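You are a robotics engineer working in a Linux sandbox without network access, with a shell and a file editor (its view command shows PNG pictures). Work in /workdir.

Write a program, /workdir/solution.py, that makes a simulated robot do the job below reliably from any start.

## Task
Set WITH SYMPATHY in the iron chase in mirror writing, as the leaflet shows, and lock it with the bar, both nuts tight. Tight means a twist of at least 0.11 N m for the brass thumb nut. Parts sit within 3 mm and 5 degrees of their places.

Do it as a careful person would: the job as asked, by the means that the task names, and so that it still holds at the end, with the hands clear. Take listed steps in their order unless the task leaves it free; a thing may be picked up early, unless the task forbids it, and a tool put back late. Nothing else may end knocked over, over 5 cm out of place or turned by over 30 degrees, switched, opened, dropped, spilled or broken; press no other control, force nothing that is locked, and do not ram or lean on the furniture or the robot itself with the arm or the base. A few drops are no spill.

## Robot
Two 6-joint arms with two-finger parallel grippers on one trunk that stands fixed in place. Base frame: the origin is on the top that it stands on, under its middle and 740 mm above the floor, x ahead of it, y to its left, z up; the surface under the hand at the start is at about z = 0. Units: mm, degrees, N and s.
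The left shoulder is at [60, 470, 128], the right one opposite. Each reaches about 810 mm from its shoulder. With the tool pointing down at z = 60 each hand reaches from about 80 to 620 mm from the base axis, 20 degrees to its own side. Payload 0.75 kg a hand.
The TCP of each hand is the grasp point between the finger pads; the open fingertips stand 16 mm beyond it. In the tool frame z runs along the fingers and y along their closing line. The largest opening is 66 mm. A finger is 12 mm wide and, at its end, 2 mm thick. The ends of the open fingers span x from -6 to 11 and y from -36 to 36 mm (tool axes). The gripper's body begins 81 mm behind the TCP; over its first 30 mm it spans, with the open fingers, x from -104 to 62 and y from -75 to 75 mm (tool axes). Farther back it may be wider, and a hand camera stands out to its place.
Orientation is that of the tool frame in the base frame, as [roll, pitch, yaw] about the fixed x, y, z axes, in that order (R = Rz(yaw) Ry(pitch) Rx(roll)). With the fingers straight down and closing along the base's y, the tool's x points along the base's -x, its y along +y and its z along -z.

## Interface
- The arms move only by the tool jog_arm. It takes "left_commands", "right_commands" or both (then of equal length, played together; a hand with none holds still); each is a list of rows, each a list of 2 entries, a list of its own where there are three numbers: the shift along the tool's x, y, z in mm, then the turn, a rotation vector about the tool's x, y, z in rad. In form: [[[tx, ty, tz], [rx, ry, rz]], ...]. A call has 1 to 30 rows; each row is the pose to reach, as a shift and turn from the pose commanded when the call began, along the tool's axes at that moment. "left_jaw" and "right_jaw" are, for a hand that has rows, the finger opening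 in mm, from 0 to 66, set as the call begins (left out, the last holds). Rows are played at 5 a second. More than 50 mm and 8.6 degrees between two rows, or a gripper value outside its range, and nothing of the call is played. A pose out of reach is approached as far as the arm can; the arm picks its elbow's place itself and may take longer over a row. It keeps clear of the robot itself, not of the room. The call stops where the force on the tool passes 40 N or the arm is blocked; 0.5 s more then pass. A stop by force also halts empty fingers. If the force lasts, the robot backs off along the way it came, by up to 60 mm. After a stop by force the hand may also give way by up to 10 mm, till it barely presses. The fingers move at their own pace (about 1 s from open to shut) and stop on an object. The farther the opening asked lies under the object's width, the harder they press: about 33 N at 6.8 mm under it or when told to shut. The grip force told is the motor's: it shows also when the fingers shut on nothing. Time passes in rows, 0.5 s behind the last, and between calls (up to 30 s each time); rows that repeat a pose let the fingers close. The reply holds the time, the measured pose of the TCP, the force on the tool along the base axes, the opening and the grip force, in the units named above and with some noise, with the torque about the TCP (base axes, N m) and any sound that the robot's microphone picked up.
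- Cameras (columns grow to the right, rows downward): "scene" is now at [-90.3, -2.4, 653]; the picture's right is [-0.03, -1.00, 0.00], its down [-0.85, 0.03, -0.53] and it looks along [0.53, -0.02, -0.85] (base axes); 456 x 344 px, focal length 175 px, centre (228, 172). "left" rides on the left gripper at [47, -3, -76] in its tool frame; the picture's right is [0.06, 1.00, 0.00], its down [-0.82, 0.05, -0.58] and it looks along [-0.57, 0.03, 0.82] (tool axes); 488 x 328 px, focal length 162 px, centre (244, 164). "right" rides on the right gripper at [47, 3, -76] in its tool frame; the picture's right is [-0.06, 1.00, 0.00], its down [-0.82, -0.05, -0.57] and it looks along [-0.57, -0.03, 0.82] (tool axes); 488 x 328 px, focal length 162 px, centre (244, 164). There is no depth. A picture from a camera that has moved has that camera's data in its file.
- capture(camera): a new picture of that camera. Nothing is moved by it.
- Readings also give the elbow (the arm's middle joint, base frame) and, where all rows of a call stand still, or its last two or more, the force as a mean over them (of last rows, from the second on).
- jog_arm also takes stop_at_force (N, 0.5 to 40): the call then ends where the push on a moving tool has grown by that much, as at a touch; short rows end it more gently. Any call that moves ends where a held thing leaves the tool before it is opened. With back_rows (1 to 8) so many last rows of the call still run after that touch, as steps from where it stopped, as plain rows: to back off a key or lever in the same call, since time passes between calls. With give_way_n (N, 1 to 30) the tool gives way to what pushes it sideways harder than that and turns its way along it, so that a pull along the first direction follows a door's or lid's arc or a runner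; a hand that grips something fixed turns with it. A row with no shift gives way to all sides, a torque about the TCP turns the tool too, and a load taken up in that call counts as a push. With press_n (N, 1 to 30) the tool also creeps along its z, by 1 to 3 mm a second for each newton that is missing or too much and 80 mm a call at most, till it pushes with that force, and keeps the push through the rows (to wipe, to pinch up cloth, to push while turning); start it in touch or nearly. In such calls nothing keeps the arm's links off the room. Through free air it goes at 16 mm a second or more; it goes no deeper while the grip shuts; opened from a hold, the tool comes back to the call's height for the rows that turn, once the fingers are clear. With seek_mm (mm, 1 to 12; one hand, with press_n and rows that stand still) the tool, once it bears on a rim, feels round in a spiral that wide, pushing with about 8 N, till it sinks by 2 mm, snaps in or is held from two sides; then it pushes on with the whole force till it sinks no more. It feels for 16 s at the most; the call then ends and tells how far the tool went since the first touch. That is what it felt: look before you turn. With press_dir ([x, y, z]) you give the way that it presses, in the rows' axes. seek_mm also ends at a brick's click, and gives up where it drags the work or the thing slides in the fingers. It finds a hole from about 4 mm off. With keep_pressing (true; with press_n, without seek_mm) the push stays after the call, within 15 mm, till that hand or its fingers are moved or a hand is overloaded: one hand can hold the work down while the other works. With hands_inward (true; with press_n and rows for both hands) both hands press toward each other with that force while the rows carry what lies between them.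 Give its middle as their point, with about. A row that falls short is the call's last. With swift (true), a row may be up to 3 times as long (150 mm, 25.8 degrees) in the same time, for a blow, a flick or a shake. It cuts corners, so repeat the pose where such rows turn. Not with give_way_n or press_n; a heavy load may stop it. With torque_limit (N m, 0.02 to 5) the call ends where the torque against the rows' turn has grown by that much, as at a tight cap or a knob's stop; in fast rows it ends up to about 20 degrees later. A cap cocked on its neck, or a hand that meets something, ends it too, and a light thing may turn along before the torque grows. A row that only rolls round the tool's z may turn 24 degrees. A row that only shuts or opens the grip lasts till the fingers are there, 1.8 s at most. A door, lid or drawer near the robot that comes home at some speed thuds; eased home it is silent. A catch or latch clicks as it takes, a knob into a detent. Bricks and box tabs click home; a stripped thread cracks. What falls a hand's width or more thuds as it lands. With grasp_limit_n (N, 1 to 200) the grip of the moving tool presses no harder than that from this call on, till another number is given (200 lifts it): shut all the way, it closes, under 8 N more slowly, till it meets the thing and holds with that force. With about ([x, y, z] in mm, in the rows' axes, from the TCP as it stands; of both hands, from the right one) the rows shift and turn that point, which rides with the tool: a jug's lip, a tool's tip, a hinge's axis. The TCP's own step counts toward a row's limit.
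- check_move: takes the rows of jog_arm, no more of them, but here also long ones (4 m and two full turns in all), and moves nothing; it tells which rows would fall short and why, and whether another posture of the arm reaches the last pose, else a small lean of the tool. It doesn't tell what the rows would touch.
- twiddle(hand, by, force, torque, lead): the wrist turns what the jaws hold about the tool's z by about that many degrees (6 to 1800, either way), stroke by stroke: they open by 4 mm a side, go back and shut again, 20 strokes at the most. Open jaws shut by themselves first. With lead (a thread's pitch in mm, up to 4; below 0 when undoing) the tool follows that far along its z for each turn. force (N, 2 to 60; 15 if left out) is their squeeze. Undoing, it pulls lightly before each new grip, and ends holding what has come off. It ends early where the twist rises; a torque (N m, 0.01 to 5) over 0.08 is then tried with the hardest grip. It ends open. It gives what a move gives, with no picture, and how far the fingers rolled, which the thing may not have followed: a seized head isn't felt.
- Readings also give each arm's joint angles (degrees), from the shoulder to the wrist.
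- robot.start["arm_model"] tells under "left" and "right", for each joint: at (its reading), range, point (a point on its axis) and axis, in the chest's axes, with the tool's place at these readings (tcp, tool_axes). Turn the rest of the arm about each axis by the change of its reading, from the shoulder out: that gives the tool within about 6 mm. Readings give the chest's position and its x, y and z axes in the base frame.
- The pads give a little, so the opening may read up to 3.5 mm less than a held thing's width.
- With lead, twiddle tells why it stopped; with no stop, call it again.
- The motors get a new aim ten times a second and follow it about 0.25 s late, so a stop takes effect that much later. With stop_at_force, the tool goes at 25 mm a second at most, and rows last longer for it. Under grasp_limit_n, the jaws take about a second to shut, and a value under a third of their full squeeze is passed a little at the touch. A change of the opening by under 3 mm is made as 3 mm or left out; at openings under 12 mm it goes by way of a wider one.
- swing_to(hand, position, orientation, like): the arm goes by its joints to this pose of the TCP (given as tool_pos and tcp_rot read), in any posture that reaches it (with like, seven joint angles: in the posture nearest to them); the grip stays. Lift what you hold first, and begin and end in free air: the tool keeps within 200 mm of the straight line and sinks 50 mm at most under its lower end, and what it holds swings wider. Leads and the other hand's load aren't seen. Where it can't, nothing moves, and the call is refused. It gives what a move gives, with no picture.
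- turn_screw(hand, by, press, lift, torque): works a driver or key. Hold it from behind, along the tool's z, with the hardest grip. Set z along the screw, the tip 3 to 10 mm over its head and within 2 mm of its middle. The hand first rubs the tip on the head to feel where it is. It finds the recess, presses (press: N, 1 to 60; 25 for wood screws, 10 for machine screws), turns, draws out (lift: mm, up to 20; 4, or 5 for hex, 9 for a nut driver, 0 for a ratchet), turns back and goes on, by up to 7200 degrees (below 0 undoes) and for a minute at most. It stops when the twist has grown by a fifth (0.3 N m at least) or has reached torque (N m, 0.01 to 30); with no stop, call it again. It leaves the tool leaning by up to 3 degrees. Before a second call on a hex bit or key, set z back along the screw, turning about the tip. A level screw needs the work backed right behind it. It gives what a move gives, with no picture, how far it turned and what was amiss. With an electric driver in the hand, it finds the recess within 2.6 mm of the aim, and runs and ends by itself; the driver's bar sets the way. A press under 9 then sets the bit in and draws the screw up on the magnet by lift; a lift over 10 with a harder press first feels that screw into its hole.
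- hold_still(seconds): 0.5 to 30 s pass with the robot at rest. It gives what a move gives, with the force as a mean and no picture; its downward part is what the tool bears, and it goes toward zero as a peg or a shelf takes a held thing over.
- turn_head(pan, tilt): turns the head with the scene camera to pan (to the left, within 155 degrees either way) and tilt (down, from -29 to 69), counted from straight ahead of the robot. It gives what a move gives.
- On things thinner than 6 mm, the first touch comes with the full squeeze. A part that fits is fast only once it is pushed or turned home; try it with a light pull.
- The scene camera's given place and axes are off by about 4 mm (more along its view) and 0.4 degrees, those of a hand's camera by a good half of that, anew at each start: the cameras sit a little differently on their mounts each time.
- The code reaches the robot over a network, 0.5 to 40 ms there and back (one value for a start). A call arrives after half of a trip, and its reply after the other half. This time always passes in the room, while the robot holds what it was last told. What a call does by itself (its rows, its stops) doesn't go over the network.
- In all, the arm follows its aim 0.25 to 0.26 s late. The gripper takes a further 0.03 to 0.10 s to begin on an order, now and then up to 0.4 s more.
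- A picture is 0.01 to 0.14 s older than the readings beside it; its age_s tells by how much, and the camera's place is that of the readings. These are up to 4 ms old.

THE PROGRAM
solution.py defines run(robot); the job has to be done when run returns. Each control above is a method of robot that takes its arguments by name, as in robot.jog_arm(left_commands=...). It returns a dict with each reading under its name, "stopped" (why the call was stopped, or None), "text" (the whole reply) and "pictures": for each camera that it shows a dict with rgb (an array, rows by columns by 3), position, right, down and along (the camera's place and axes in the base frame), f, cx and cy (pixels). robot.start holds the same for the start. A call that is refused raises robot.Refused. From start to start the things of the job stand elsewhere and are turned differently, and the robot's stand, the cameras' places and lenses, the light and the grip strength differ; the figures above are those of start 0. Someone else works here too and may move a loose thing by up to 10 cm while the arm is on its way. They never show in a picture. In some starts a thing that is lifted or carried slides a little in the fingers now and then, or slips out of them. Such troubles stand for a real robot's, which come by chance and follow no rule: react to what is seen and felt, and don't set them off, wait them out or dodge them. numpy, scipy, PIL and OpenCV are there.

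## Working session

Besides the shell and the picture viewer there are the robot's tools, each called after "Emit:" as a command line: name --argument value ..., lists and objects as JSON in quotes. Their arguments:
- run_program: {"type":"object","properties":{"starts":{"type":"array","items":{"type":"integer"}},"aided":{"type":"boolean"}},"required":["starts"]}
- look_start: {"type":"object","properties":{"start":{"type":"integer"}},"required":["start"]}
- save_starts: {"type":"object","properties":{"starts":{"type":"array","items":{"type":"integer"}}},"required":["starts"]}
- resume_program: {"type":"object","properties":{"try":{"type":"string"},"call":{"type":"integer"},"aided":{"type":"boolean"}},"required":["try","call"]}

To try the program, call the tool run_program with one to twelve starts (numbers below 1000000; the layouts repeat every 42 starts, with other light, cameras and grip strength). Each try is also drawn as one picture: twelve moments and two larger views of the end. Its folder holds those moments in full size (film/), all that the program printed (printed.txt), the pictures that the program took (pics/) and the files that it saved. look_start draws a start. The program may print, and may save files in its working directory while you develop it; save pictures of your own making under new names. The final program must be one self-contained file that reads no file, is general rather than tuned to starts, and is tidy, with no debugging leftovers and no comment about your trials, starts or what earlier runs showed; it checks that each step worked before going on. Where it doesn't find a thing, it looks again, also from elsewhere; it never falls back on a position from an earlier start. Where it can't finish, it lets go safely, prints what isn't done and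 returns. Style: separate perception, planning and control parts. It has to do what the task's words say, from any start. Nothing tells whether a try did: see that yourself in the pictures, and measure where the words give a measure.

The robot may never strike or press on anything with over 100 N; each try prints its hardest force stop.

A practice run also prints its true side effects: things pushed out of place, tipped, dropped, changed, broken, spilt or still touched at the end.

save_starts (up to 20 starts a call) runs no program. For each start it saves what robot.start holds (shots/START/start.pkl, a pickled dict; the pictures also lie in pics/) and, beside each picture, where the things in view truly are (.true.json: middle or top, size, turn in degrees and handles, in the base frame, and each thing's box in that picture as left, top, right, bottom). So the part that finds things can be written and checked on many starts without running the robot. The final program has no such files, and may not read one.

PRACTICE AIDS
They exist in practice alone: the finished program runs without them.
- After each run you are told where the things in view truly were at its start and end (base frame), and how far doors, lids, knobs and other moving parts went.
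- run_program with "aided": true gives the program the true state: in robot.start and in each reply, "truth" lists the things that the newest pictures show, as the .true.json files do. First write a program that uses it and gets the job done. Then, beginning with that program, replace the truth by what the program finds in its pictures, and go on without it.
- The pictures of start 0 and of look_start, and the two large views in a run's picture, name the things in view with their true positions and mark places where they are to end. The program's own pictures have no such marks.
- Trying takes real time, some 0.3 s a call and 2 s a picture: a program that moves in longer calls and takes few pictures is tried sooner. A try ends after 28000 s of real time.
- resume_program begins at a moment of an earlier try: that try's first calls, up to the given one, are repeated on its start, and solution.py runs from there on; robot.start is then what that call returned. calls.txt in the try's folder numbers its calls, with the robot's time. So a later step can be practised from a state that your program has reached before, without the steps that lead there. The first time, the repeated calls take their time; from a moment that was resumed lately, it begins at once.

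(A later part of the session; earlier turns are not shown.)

View /workdir/tmp/m0.png

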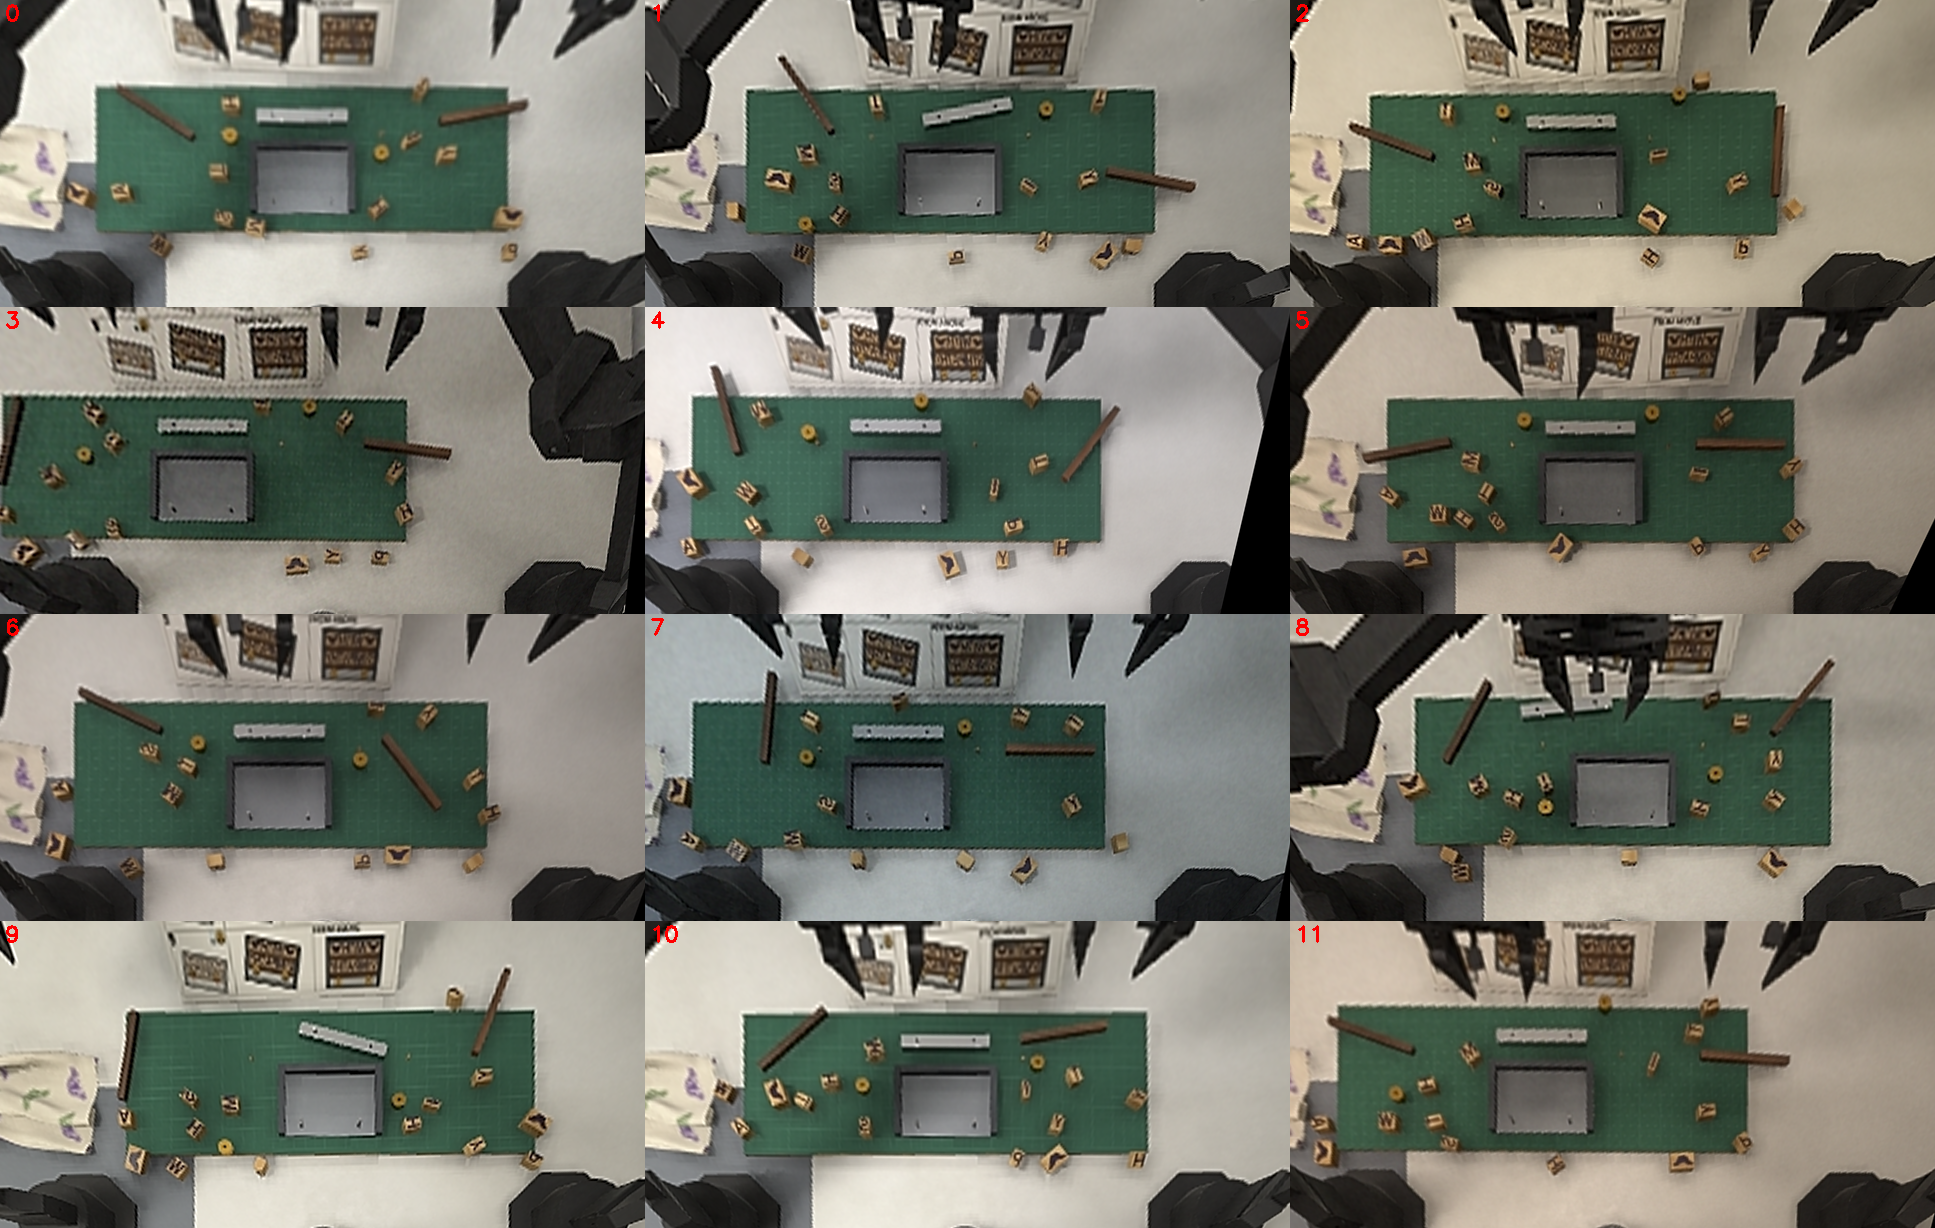

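View /workdir/tmp/m1.png

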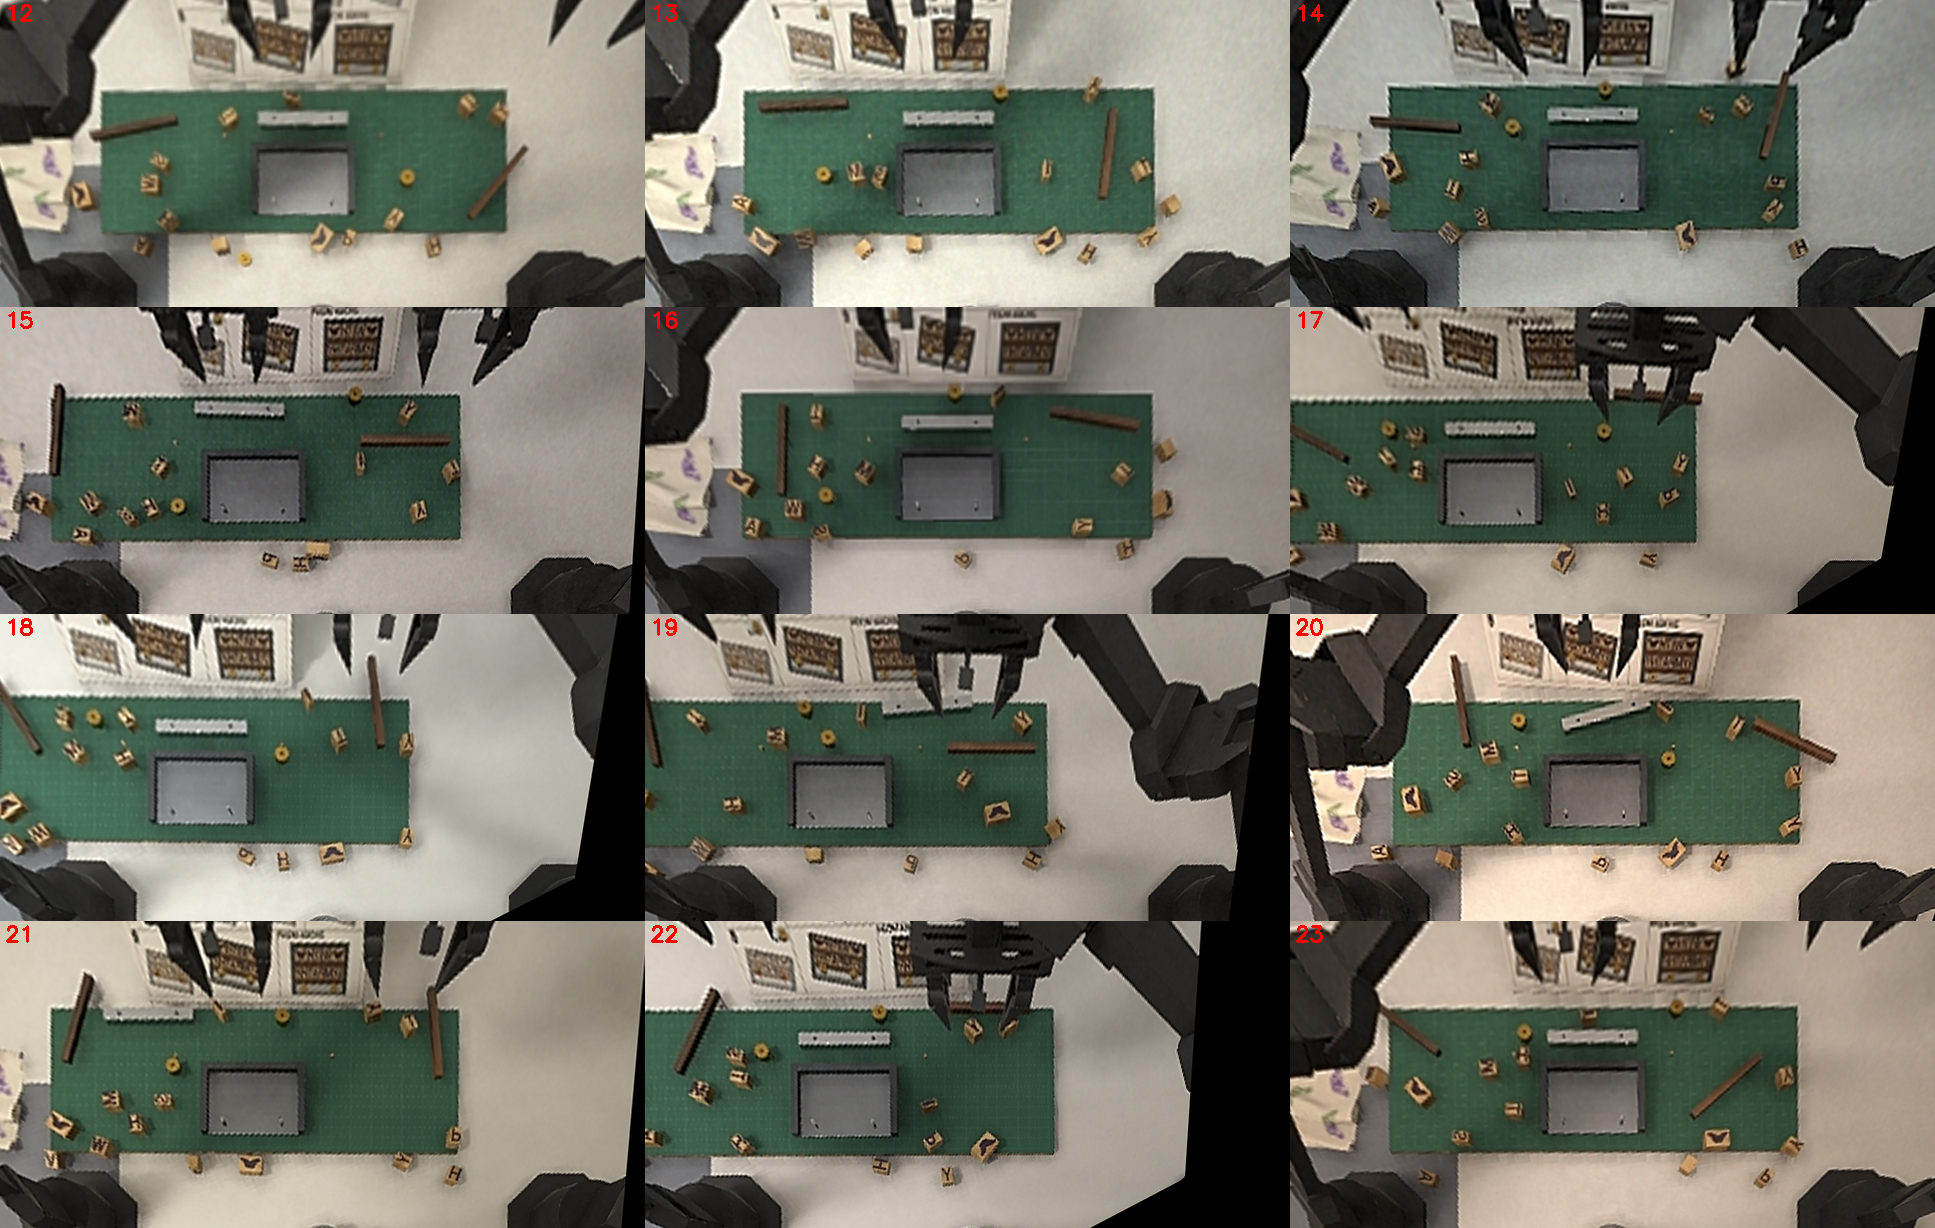

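```bash
cd /workdir; cat > tmp/tr.py <<'E'
import json,collections
for s in range(60):
    T={}
    names=[]
    d=json.load(open(f'shots/{s}/pics/000_scene.true.json'))['things']
    ch=[t for t in d if t['name']=='iron chase'][0]
    odd=[(t['name'].replace('letter ','').replace(' block',''),[int(v) for v in t['centre']],[int(v) for v in t['size']],t['tilt'],[int(v) for v in t['foot_top_z']]) for t in d if t['tilt']!=0 or (t['size'][1:]!=[30,23] and 'block' in t['name'])]
    print(s,len(d),ch['centre'],ch['yaw'],odd)
    for t in d:
        ks=set(t)-{'name','centre','size','yaw','tilt','foot_top_z','box'}
        if ks: print('   ',t)
N=collections.Counter()
for s in range(42):
    for c in ['scene','left','right']:
        for t in json.load(open(f'shots/{s}/pics/000_{c}.true.json'))['things']: N[t['name']]+=1
print(N)
E
python3 tmp/tr.py
```

```text
0 16 [297.0, 35.0, 26.0] -90.0 [('butterfly', [264, 457, 18], [44, 30, 23], 14, [0, 35])]
1 16 [298.0, 35.0, 26.0] -90.0 [('h', [171, -319, 11], [22, 30, 23], 90, [0, 22]), ('a', [238, 454, 12], [23, 30, 23], 90, [0, 23])]
2 16 [298.0, 85.0, 26.0] -90.0 [('w', [190, 371, 19], [29, 30, 23], 27, [0, 38]), ('t', [502, -169, 10], [19, 30, 23], 90, [0, 19]), ('y', [248, -345, 11], [21, 30, 23], 90, [0, 21])]
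3 16 [298.0, 235.0, 26.0] -90.0 [('h', [189, 478, 18], [22, 30, 23], 28, [0, 37])]
4 16 [297.0, 135.0, 26.0] -90.0 [('h', [184, -184, 17], [22, 30, 23], 26, [0, 34]), ('h', [163, 318, 11], [22, 30, 23], 90, [0, 22])]
5 16 [298.0, 35.0, 26.0] -90.0 [('butterfly', [184, 94, 18], [44, 30, 23], 16, [0, 37]), ('p', [187, -171, 18], [20, 30, 23], 25, [0, 36])]
6 16 [298.0, 85.0, 26.0] -90.0 [('butterfly', [182, -139, 16], [44, 30, 23], 23, [0, 33]), ('h', [170, 209, 11], [22, 30, 23], 90, [0, 22]), ('y', [168, -288, 11], [21, 30, 23], 90, [0, 21])]
7 16 [297.0, 135.0, 26.0] -90.0 [('w', [188, 438, 19], [29, 30, 23], 24, [0, 38]), ('h', [172, 7, 11], [22, 30, 23], 90, [0, 22]), ('p', [210, -294, 10], [20, 30, 23], 90, [0, 20]), ('h', [170, 212, 15], [22, 30, 23], 90, [0, 30])]
8 16 [298.0, -15.0, 26.0] -90.0 [('p', [174, -28, 10], [20, 30, 23], 90, [0, 20]), ('a', [174, 314, 12], [23, 30, 23], 90, [0, 23])]
9 16 [298.0, -15.0, 26.0] -90.0 [('t', [172, 120, 15], [19, 30, 23], 90, [0, 30]), ('butterfly', [186, 358, 19], [44, 30, 23], 18, [0, 38]), ('t', [497, -257, 17], [19, 30, 23], 27, [0, 34])]
10 16 [297.0, 35.0, 26.0] -90.0 [('butterfly', [184, -175, 18], [44, 30, 23], 17, [0, 37]), ('h', [183, -338, 16], [22, 30, 23], 24, [0, 33]), ('p', [187, -102, 18], [20, 30, 23], 29, [0, 36])]
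11 16 [297.0, 135.0, 26.0] -90.0 []
12 16 [298.0, 35.0, 26.0] -90.0 [('butterfly', [182, 1, 18], [44, 30, 23], 16, [0, 37]), ('m', [168, 195, 15], [27, 30, 23], 90, [0, 30]), ('p', [183, -53, 17], [20, 30, 23], 27, [0, 34])]
13 16 [298.0, 35.0, 26.0] -90.0 [('butterfly', [179, -154, 18], [44, 30, 23], 15, [0, 35]), ('w', [188, 310, 18], [29, 30, 23], 38, [0, 36]), ('t', [168, 200, 10], [19, 30, 23], 90, [0, 19]), ('butterfly', [181, 388, 18], [44, 30, 23], 16, [0, 36]), ('p', [251, -396, 10], [20, 30, 23], 90, [0, 20]), ('h', [176, 102, 11], [22, 30, 23], 90, [0, 22]), ('y', [187, -347, 18], [21, 30, 23], 25, [0, 36])]
14 16 [297.0, 35.0, 26.0] -90.0 [('butterfly', [182, -143, 18], [44, 30, 23], 16, [0, 36]), ('w', [189, 311, 19], [29, 30, 23], 25, [0, 38]), ('a', [240, 451, 17], [23, 30, 23], 28, [0, 34]), ('t', [514, -243, 10], [19, 30, 23], 90, [0, 19])]
15 16 [297.0, 135.0, 26.0] -90.0 [('butterfly', [173, 13, 15], [44, 30, 23], 90, [0, 30]), ('butterfly', [266, 549, 19], [44, 30, 23], 17, [0, 38])]
16 16 [297.0, 35.0, 26.0] -90.0 [('butterfly', [261, -382, 17], [44, 30, 23], 24, [0, 33]), ('y', [368, -391, 11], [21, 30, 23], 90, [0, 21])]
17 16 [298.0, 235.0, 26.0] -90.0 []
18 16 [297.0, 235.0, 26.0] -90.0 [('a', [187, 592, 18], [23, 30, 23], 25, [0, 37])]
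19 16 [297.0, 235.0, 26.0] -90.0 [('w', [189, 498, 19], [29, 30, 23], 24, [0, 38]), ('s', [180, 290, 9], [18, 30, 23], 90, [0, 18]), ('y', [230, -178, 18], [21, 30, 23], 25, [0, 36])]
20 16 [298.0, 35.0, 26.0] -90.0 [('butterfly', [178, -113, 17], [44, 30, 23], 14, [0, 35]), ('w', [166, 325, 15], [29, 30, 23], 90, [0, 29])]
21 16 [297.0, 135.0, 26.0] -90.0 [('t', [171, 248, 15], [19, 30, 23], 90, [0, 30]), ('a', [181, 521, 16], [23, 30, 23], 24, [0, 33])]
22 16 [298.0, 235.0, 26.0] -90.0 [('w', [318, 651, 17], [29, 30, 23], 25, [0, 33])]
23 16 [297.0, 35.0, 26.0] -90.0 [('w', [343, 456, 16], [29, 30, 23], 24, [0, 33]), ('h', [170, -150, 11], [22, 30, 23], 90, [0, 22])]
24 16 [298.0, 135.0, 26.0] -90.0 [('y', [365, -282, 17], [21, 30, 23], 25, [0, 34])]
25 16 [288.0, 34.0, 26.0] 90.0 []
26 16 [298.0, 235.0, 26.0] -90.0 [('butterfly', [186, 137, 19], [44, 30, 23], 19, [0, 38])]
27 16 [297.0, 35.0, 26.0] -90.0 [('butterfly', [182, -129, 18], [44, 30, 23], 17, [0, 36]), ('p', [189, -392, 10], [20, 30, 23], 90, [0, 20]), ('a', [268, 448, 18], [23, 30, 23], 25, [0, 36])]
28 16 [298.0, 135.0, 26.0] -90.0 [('butterfly', [265, 549, 17], [44, 30, 23], 28, [0, 34])]
29 16 [298.0, -65.0, 26.0] -90.0 []
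30 16 [298.0, -15.0, 26.0] -90.0 [('y', [182, -138, 16], [21, 30, 23], 24, [0, 33])]
31 16 [298.0, -15.0, 26.0] -90.0 [('t', [503, -286, 10], [19, 30, 23], 90, [0, 19])]
32 16 [298.0, 35.0, 26.0] -90.0 [('butterfly', [181, -29, 18], [44, 30, 23], 15, [0, 36]), ('butterfly', [228, 450, 17], [44, 30, 23], 26, [0, 34])]
33 16 [297.0, 35.0, 26.0] -90.0 [('butterfly', [298, 447, 19], [44, 30, 23], 19, [0, 39]), ('a', [175, 376, 12], [23, 30, 23], 90, [0, 23])]
34 16 [298.0, -15.0, 26.0] -90.0 [('h', [174, 229, 11], [22, 30, 23], 90, [0, 22])]
35 16 [297.0, 135.0, 26.0] -90.0 []
36 16 [298.0, -15.0, 26.0] -90.0 [('w', [185, 272, 17], [29, 30, 23], 27, [0, 34]), ('h', [171, 8, 11], [22, 30, 23], 90, [0, 22]), ('s', [182, 198, 9], [18, 30, 23], 90, [0, 18]), ('a', [175, 358, 15], [23, 30, 23], 90, [0, 30]), ('h', [191, 79, 19], [22, 30, 23], 32, [-1, 38])]
37 16 [284.0, -76.0, 26.0] -78.0 []
38 16 [297.0, 135.0, 26.0] -90.0 [('p', [179, -48, 10], [20, 30, 23], 90, [0, 20]), ('a', [226, 564, 12], [23, 30, 23], 90, [0, 23])]
39 16 [298.0, 135.0, 26.0] -90.0 [('w', [183, 397, 16], [29, 30, 23], 25, [0, 33]), ('butterfly', [254, 554, 18], [44, 30, 23], 15, [0, 36]), ('a', [182, 523, 17], [23, 30, 23], 25, [0, 33])]
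40 16 [298.0, 135.0, 26.0] -90.0 [('w', [185, 428, 18], [29, 30, 23], 21, [0, 36]), ('h', [186, 84, 18], [22, 30, 23], 33, [0, 35]), ('s', [172, 310, 15], [18, 30, 23], 90, [0, 30])]
41 16 [298.0, 35.0, 26.0] -90.0 [('butterfly', [185, -143, 18], [44, 30, 23], 19, [0, 37]), ('s', [174, 99, 15], [18, 30, 23], 90, [0, 30]), ('p', [170, -95, 10], [20, 30, 23], 90, [0, 20]), ('a', [293, 463, 12], [23, 30, 23], 90, [0, 23])]
42 16 [298.0, 35.0, 26.0] -90.0 [('butterfly', [264, 456, 18], [44, 30, 23], 14, [0, 35])]
43 16 [297.0, 35.0, 26.0] -90.0 [('h', [171, -319, 11], [22, 30, 23], 90, [0, 22]), ('a', [238, 454, 12], [23, 30, 23], 90, [0, 23])]
44 16 [297.0, 85.0, 26.0] -90.0 [('w', [189, 371, 19], [29, 30, 23], 27, [0, 38]), ('t', [502, -168, 10], [19, 30, 23], 90, [0, 19]), ('y', [248, -345, 11], [21, 30, 23], 90, [0, 21])]
45 16 [297.0, 235.0, 26.0] -90.0 [('h', [189, 479, 18], [22, 30, 23], 28, [0, 37])]
46 16 [298.0, 135.0, 26.0] -90.0 [('h', [184, -184, 17], [22, 30, 23], 26, [0, 34]), ('h', [163, 318, 11], [22, 30, 23], 90, [0, 22])]
47 16 [297.0, 35.0, 26.0] -90.0 [('butterfly', [184, 94, 18], [44, 30, 23], 16, [0, 37]), ('p', [187, -171, 18], [20, 30, 23], 25, [0, 36])]
48 16 [297.0, 85.0, 26.0] -90.0 [('butterfly', [183, -139, 16], [44, 30, 23], 23, [0, 33]), ('h', [170, 209, 11], [22, 30, 23], 90, [0, 22]), ('y', [168, -288, 11], [21, 30, 23], 90, [0, 21])]
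49 16 [298.0, 135.0, 26.0] -90.0 [('w', [189, 438, 19], [29, 30, 23], 24, [0, 38]), ('h', [172, 7, 11], [22, 30, 23], 90, [0, 22]), ('p', [210, -294, 10], [20, 30, 23], 90, [0, 20]), ('h', [170, 212, 15], [22, 30, 23], 90, [0, 30])]
50 16 [298.0, -15.0, 26.0] -90.0 [('p', [174, -28, 10], [20, 30, 23], 90, [0, 20]), ('a', [174, 314, 12], [23, 30, 23], 90, [0, 23])]
51 16 [298.0, -15.0, 26.0] -90.0 [('t', [172, 120, 15], [19, 30, 23], 90, [0, 30]), ('butterfly', [186, 358, 19], [44, 30, 23], 18, [0, 38]), ('t', [497, -257, 17], [19, 30, 23], 27, [0, 34])]
52 16 [297.0, 35.0, 26.0] -90.0 [('butterfly', [184, -175, 18], [44, 30, 23], 17, [0, 37]), ('h', [183, -339, 16], [22, 30, 23], 24, [0, 33]), ('p', [187, -102, 18], [20, 30, 23], 29, [0, 36])]
53 16 [297.0, 135.0, 26.0] -90.0 []
54 16 [298.0, 35.0, 26.0] -90.0 [('butterfly', [182, 1, 18], [44, 30, 23], 16, [0, 37]), ('m', [168, 195, 15], [27, 30, 23], 90, [0, 30]), ('p', [183, -53, 17], [20, 30, 23], 27, [0, 34])]
55 16 [298.0, 35.0, 26.0] -90.0 [('butterfly', [179, -154, 18], [44, 30, 23], 15, [0, 35]), ('w', [188, 310, 18], [29, 30, 23], 38, [0, 36]), ('t', [168, 200, 10], [19, 30, 23], 90, [0, 19]), ('butterfly', [181, 388, 18], [44, 30, 23], 16, [0, 36]), ('p', [251, -396, 10], [20, 30, 23], 90, [0, 20]), ('h', [176, 102, 11], [22, 30, 23], 90, [0, 22]), ('y', [187, -347, 18], [21, 30, 23], 25, [0, 36])]
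56 16 [298.0, 35.0, 26.0] -90.0 [('butterfly', [182, -143, 18], [44, 30, 23], 16, [0, 36]), ('w', [189, 311, 19], [29, 30, 23], 25, [0, 38]), ('a', [240, 451, 17], [23, 30, 23], 28, [0, 34]), ('t', [514, -244, 10], [19, 30, 23], 90, [0, 19])]
57 16 [297.0, 135.0, 26.0] -90.0 [('butterfly', [173, 13, 15], [44, 30, 23], 90, [0, 30]), ('butterfly', [266, 549, 19], [44, 30, 23], 17, [0, 38])]
58 16 [298.0, 35.0, 26.0] -90.0 [('butterfly', [261, -382, 17], [44, 30, 23], 24, [0, 33]), ('y', [368, -391, 11], [21, 30, 23], 90, [0, 21])]
59 16 [298.0, 235.0, 26.0] -90.0 []
Counter({'butterfly block': 252, 'letter t block': 252, 'letter h block': 252, 'letter y block': 252, 'iron chase': 126, 'letter w block': 126, 'letter i block': 126, 'letter s block': 126, 'letter m block': 126, 'letter p block': 126, 'letter a block': 126, 'spacing strip': 126})
```

View /workdir/tmp/m2.png

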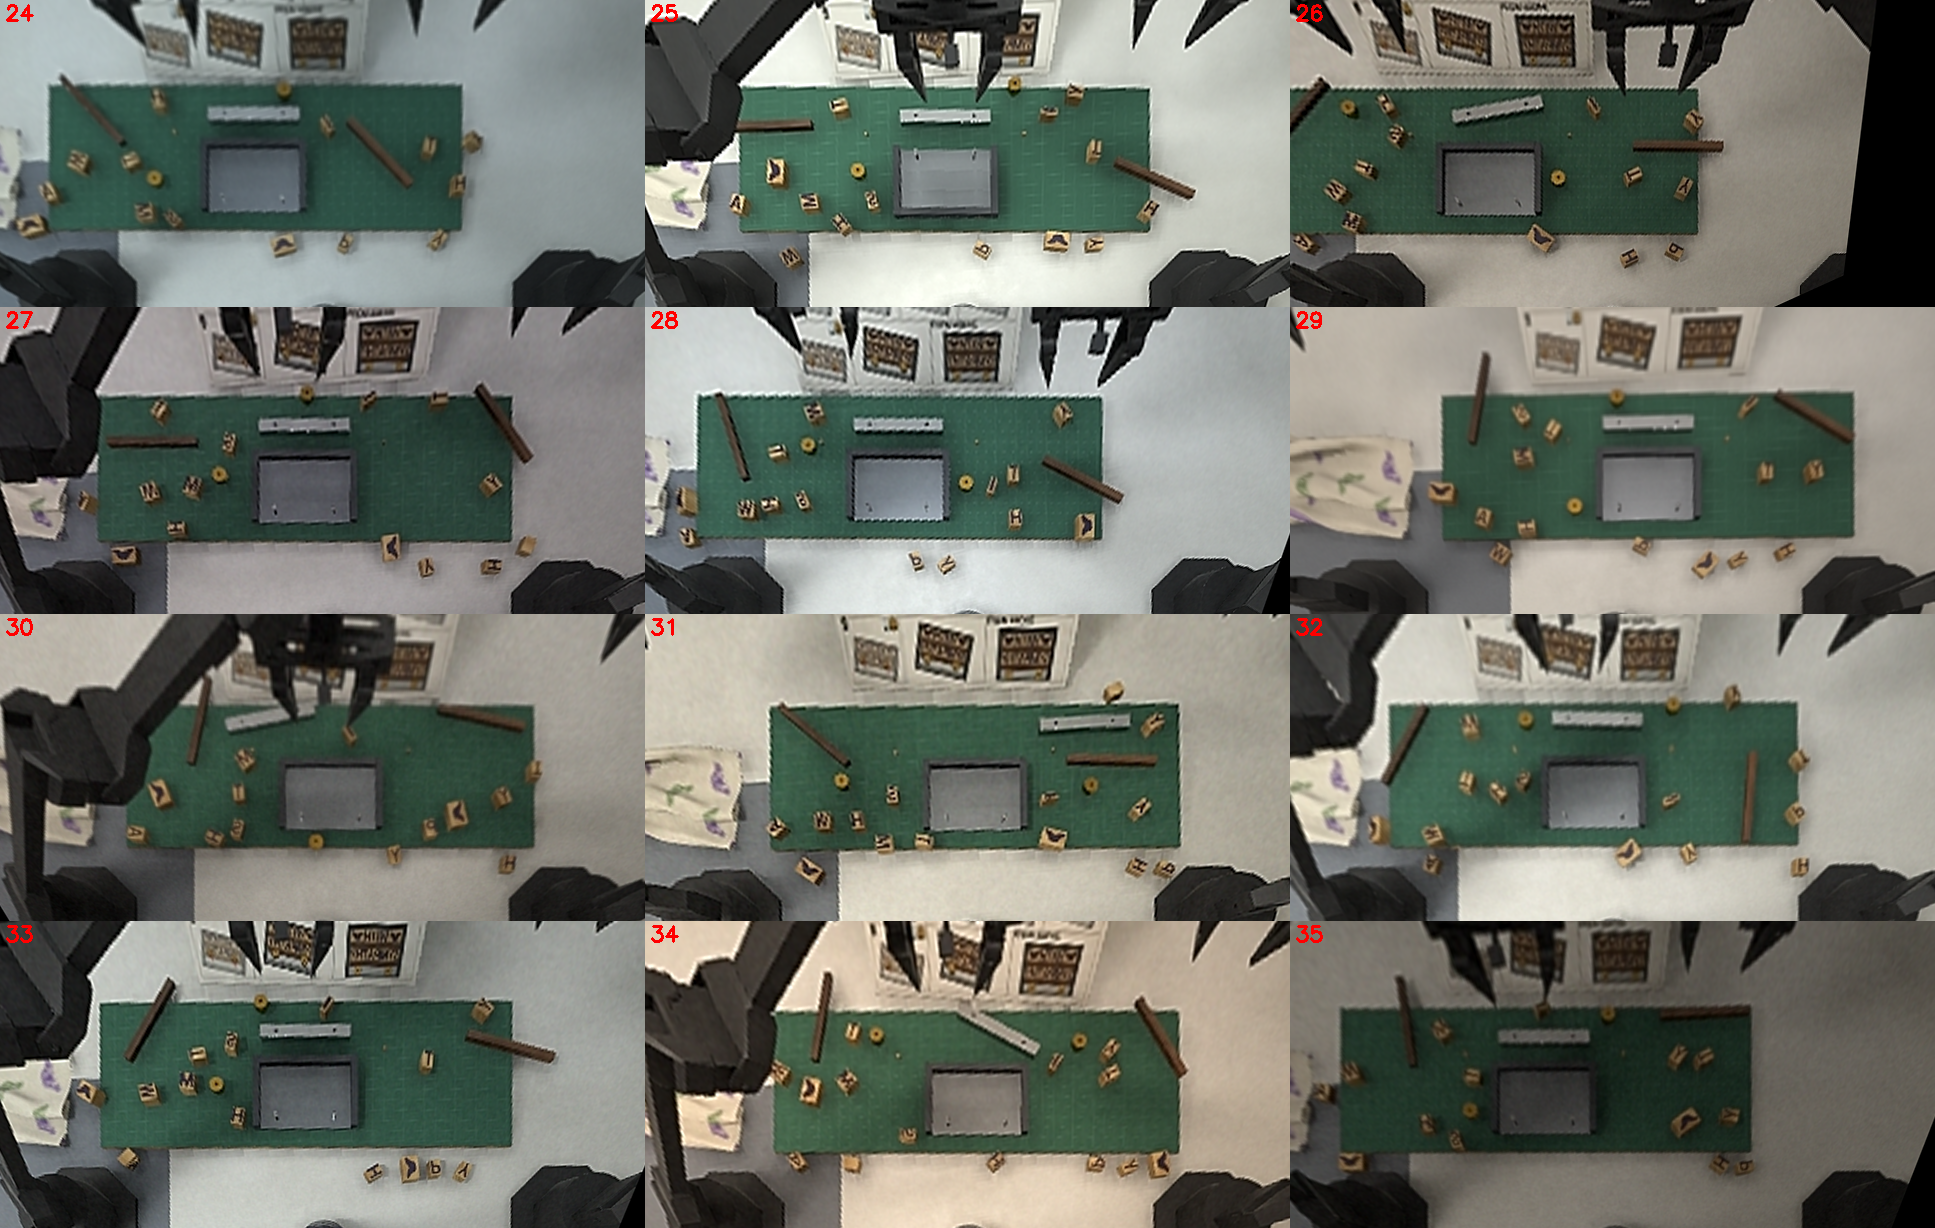

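View /workdir/tmp/m3.png

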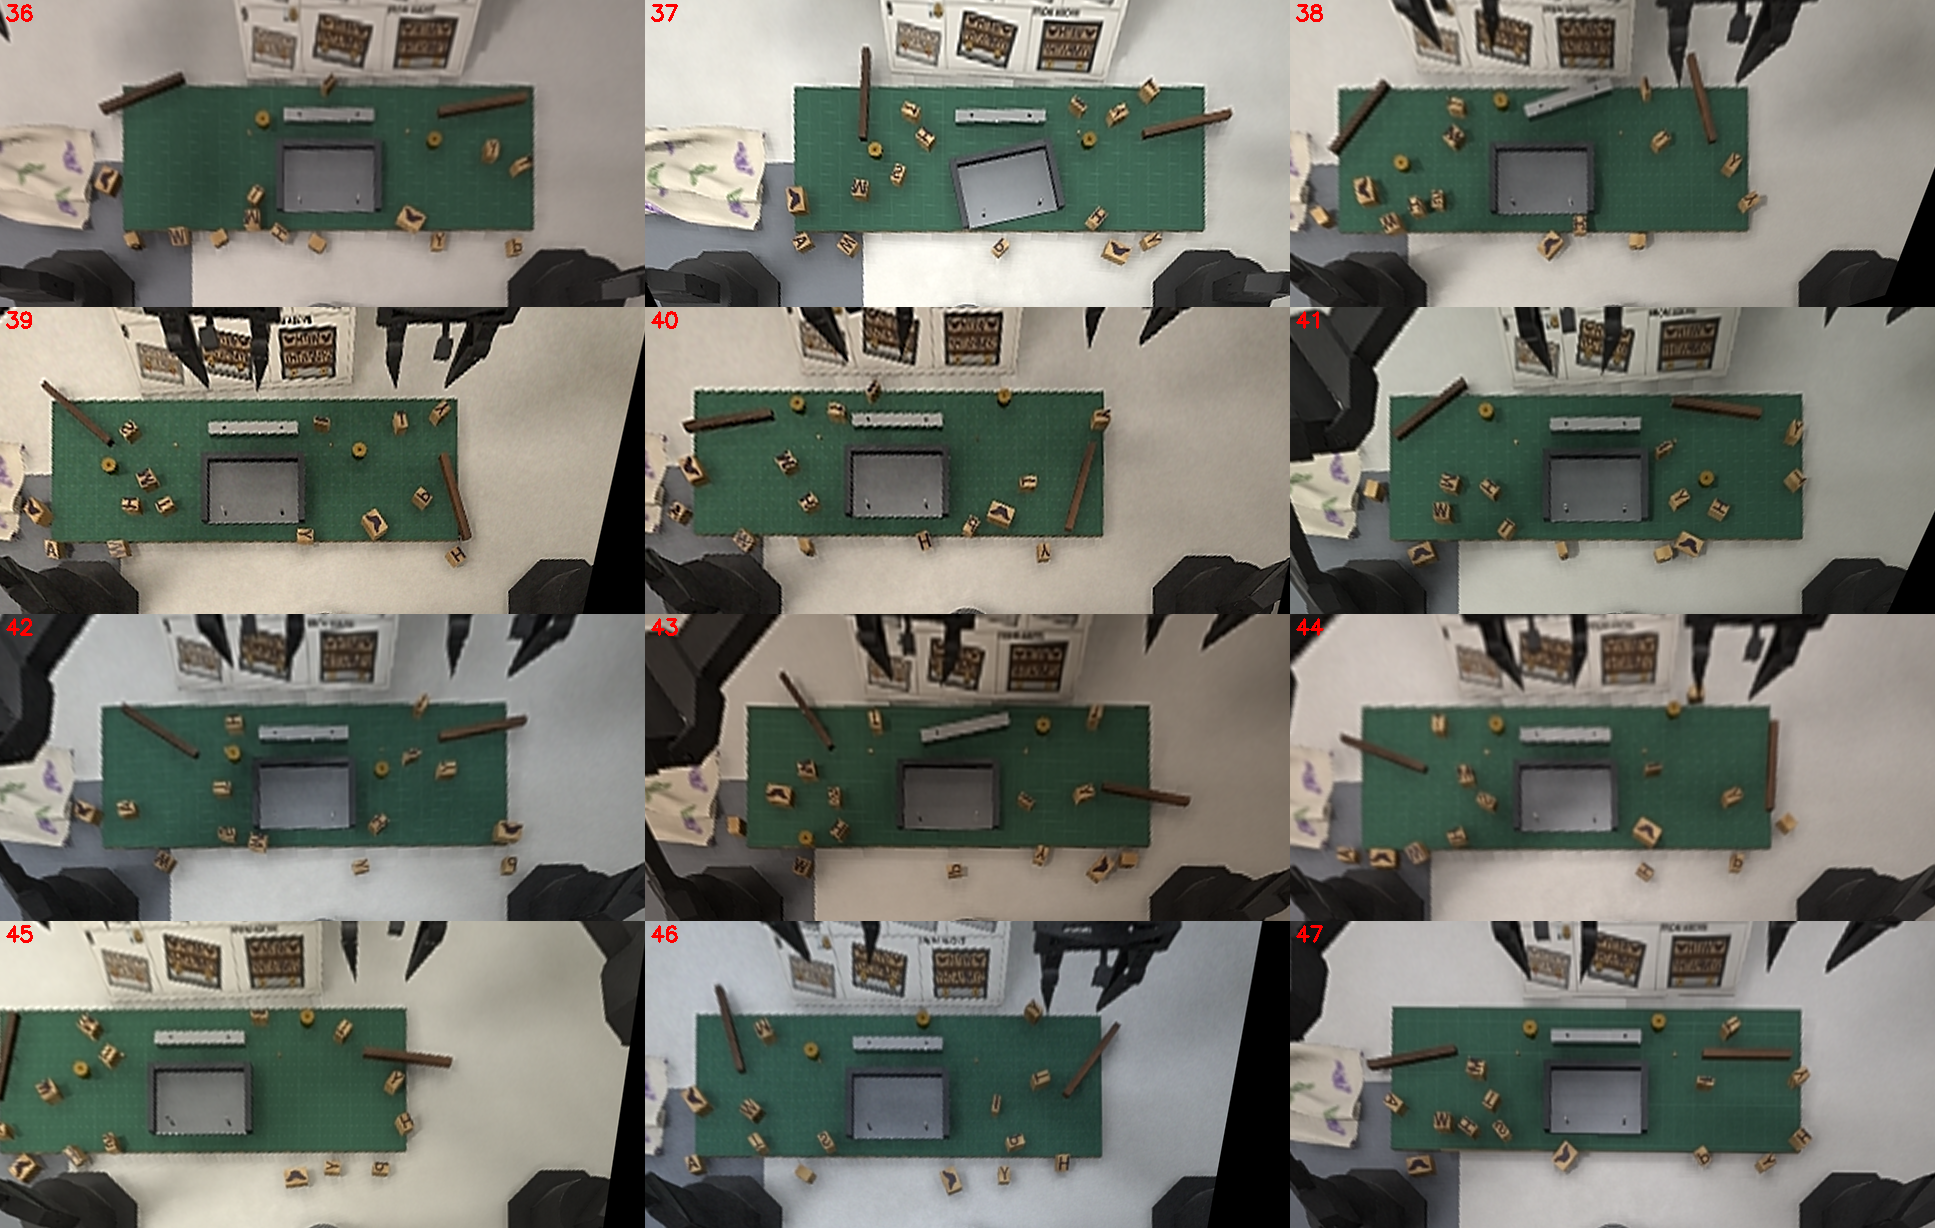

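```bash
cd /workdir; cat > solution.py <<'E'
import numpy as np, time, pickle, os
from scipy.spatial.transform import Rotation as Rot
def run(robot):
    print(os.getcwd(), os.listdir('.'))
    print([a for a in dir(robot) if not a.startswith('_')])
    log=[]
    def call(name,**k):
        t=time.time()
        try: r=getattr(robot,name)(**k)
        except robot.Refused as e:
            print(name,k,'REFUSED',e); return None
        print('==',name,k,'wall',round(time.time()-t,2),list(r.get('pictures',{}).keys()))
        print(r['text'])
        log.append((name,k,r)); return r
    print(robot.start.get('truth'))
    r=call('jog_arm',left_commands=[[[0,0,-10],[0,0,0]]])
    print(r.keys())
    def pose(tilt,yaw=0):
        R=Rot.from_euler('z',yaw,degrees=True)*Rot.from_euler('y',-tilt,degrees=True)*Rot.from_euler('xyz',[180,0,180],degrees=True)
        return [float(v) for v in R.as_euler('xyz',degrees=True)]
    call('swing_to',hand='left',position=[480,130,230],orientation=pose(10))
    call('capture',camera='left')
    call('swing_to',hand='left',position=[480,10,230],orientation=pose(10))
    call('capture',camera='left')
    call('swing_to',hand='left',position=[500,130,150],orientation=pose(20))
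    call('capture',camera='left')
    call('swing_to',hand='left',position=[500,0,150],orientation=pose(20))
    call('capture',camera='left')
    call('swing_to',hand='left',position=[500,-40,100],orientation=pose(30))
    call('capture',camera='left')
    call('swing_to',hand='left',position=[400,35,90],orientation=pose(0))
    call('capture',camera='left')
    call('swing_to',hand='left',position=[280,35,90],orientation=pose(0))
    call('capture',camera='left')
    call('swing_to',hand='left',position=[230,35,70],orientation=pose(0))
    call('capture',camera='left')
    call('swing_to',hand='left',position=[370,185,70],orientation=pose(0))
    call('capture',camera='left')
    call('check_move',left_commands=[[[0,0,-10],[0,0,0]],[[0,0,-10],[0,0,3]],[[600,0,-10],[0,0,3]]])
    call('hold_still',seconds=0.5)
    pickle.dump(log,open('log.pkl','wb'))
E
```

```text
(no output)
```

Emit:
run_program --starts '[0]' --aided true

```text
start 0: the program ran to its end; ended at 9 s after 21 calls; force stops 0; side effects: none; picture: runs/005_start0/film.png
truly, at the start (base frame, mm): iron chase middle [297.0, 35.0, 26.0], turned -90.0 degrees; butterfly block middle [219.0, -358.0, 23.0], turned -98.0 degrees; letter w block middle [169.0, 309.0, 12.0], turned 58.0 degrees; letter i block middle [366.0, -172.0, 23.0], turned -158.0 degrees; letter t block middle [304.0, 192.0, 23.0], turned 179.0 degrees; letter h block middle [236.0, -108.0, 23.0], turned -139.0 degrees; butterfly block middle [264.0, 457.0, 18.0], turned -118.0 degrees; letter s block middle [218.0, 183.0, 23.0], turned 167.0 degrees; letter y block middle [338.0, -239.0, 23.0], turned 2.0 degrees; letter m block middle [201.0, 124.0, 23.0], turned 168.0 degrees; letter p block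 middle [158.0, -366.0, 12.0], turned -95.0 degrees; letter a block middle [266.0, 375.0, 23.0], turned 10.0 degrees; letter t block middle [464.0, -191.0, 23.0], turned 59.0 degrees; letter h block middle [431.0, 168.0, 23.0], turned -179.0 degrees; letter y block middle [158.0, -75.0, 12.0], turned -166.0 degrees; spacing strip middle [422.0, 315.0, 18.0], turned -123.0 degrees
truly, at the end (base frame, mm): iron chase middle [298.0, 35.0, 26.0], turned -90.0 degrees; butterfly block middle [219.0, -358.0, 23.0], turned -98.0 degrees; letter w block middle [169.0, 309.0, 12.0], turned 58.0 degrees; letter i block middle [366.0, -172.0, 23.0], turned -158.0 degrees; letter t block middle [304.0, 192.0, 23.0], turned 179.0 degrees; letter h block middle [236.0, -108.0, 23.0], turned -139.0 degrees; butterfly block middle [264.0, 457.0, 18.0], turned -118.0 degrees; letter s block middle [218.0, 183.0, 23.0], turned 167.0 degrees; letter y block middle [338.0, -239.0, 23.0], turned 2.0 degrees; letter m block middle [201.0, 124.0, 23.0], turned 168.0 degrees; letter p block middle [158.0, -366.0, 12.0], turned -95.0 degrees; letter a block middle [266.0, 375.0, 23.0], turned 10.0 degrees; letter t block middle [464.0, -191.0, 23.0], turned 59.0 degrees; letter h block middle [431.0, 168.0, 23.0], turned -179.0 degrees; letter y block middle [158.0, -75.0, 12.0], turned -166.0 degrees; spacing strip middle [422.0, 315.0, 18.0], turned -123.0 degrees
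.1, 70.5, 68.3]
left_elbow: [130.0, 290.1, 365.0]
right_tool_pos: [273.0, -224.8, 302.9]
right_tcp_rot: [-179.4, -0.5, -179.8]
right_wrist_force: [-0.7, -0.6, -0.7]
right_torque: [0.1, -0.04, 0.01]
right_opening: 66.0
right_grasp_force: 0.0
right_joint angles: [49.0, -4.5, 0.0, 80.8, 0.0, 104.5, 48.7]
right_elbow: [83.9, -443.0, 432.1]
chest position: [0.0, -0.1, 128.0]
chest axes: [[1.0, 0.0, 0.0], [0.0, 1.0, 0.0], [0.0, 0.0, 1.0]]
head pan, tilt: [-2.0, 57.8]
== capture {'camera': 'left'} wall 0.42 ['left']
taken
== swing_to {'hand': 'left', 'position': [370, 185, 70], 'orientation': [180.0, 0.0, 180.0]} wall 1.56 []
clock: 7.9
left_tool_pos: [368.2, 187.2, 57.3]
left_tcp_rot: [178.7, -1.5, -179.7]
left_wrist_force: [3.4, -3.7, -0.5]
left_torque: [0.09, 0.08, 0.01]
left_opening: 66.0
left_grasp_force: 0.1
left_joint angles: [42.5, 19.6, 0.0, 96.8, 0.1, 65.5, 42.7]
left_elbow: [176.2, 363.7, 391.1]
right_tool_pos: [273.0, -224.8, 302.9]
right_tcp_rot: [-179.4, -0.5, -179.8]
right_wrist_force: [-0.9, -0.6, -0.7]
right_torque: [0.04, -0.01, 0.0]
right_opening: 66.0
right_grasp_force: 0.0
right_joint angles: [49.0, -4.4, 0.0, 80.8, 0.0, 104.5, 48.7]
right_elbow: [83.9, -443.0, 432.1]
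chest position: [0.0, -0.1, 128.0]
chest axes: [[1.0, 0.0, 0.0], [0.0, 1.0, 0.0], [0.0, 0.0, 1.0]]
head pan, tilt: [-2.0, 57.8]
== capture {'camera': 'left'} wall 0.39 ['left']
taken
== check_move {'left_commands': [[[0, 0, -10], [0, 0, 0]], [[0, 0, -10], [0, 0, 3]], [[600, 0, -10], [0, 0, 3]]]} wall 0.5 []
left hand would fall short: row 3 (row 3: the arm would meet the robot's body; short by 357.0 mm and 0.0 degrees; no clear posture reaches the last pose from here)
== hold_still {'seconds': 0.5} wall 0.78 []
clock: 9.0
left_tool_pos: [367.9, 187.4, 57.2]
left_tcp_rot: [178.7, -1.5, -179.7]
left_wrist_force: [2.5, -3.3, -0.8]
left_mean force: [3.61, -3.48, -0.57]
left_torque: [0.04, 0.08, 0.02]
left_opening: 66.0
left_grasp_force: 0.1
left_joint angles: [42.5, 19.6, 0.0, 96.9, 0.1, 65.5, 42.7]
left_elbow: [176.2, 363.7, 391.1]
right_tool_pos: [273.0, -224.8, 303.0]
right_tcp_rot: [-179.4, -0.5, -179.8]
right_wrist_force: [-0.8, -0.9, -0.2]
right_mean force: [-0.68, -0.77, -0.86]
right_torque: [0.07, -0.01, -0.03]
right_opening: 66.0
right_grasp_force: 0.0
right_joint angles: [49.0, -4.4, 0.0, 80.8, 0.0, 104.5, 48.7]
right_elbow: [83.9, -443.0, 432.1]
chest position: [0.0, -0.1, 128.0]
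chest axes: [[1.0, 0.0, 0.0], [0.0, 1.0, 0.0], [0.0, 0.0, 1.0]]
head pan, tilt: [-2.0, 57.8]
```

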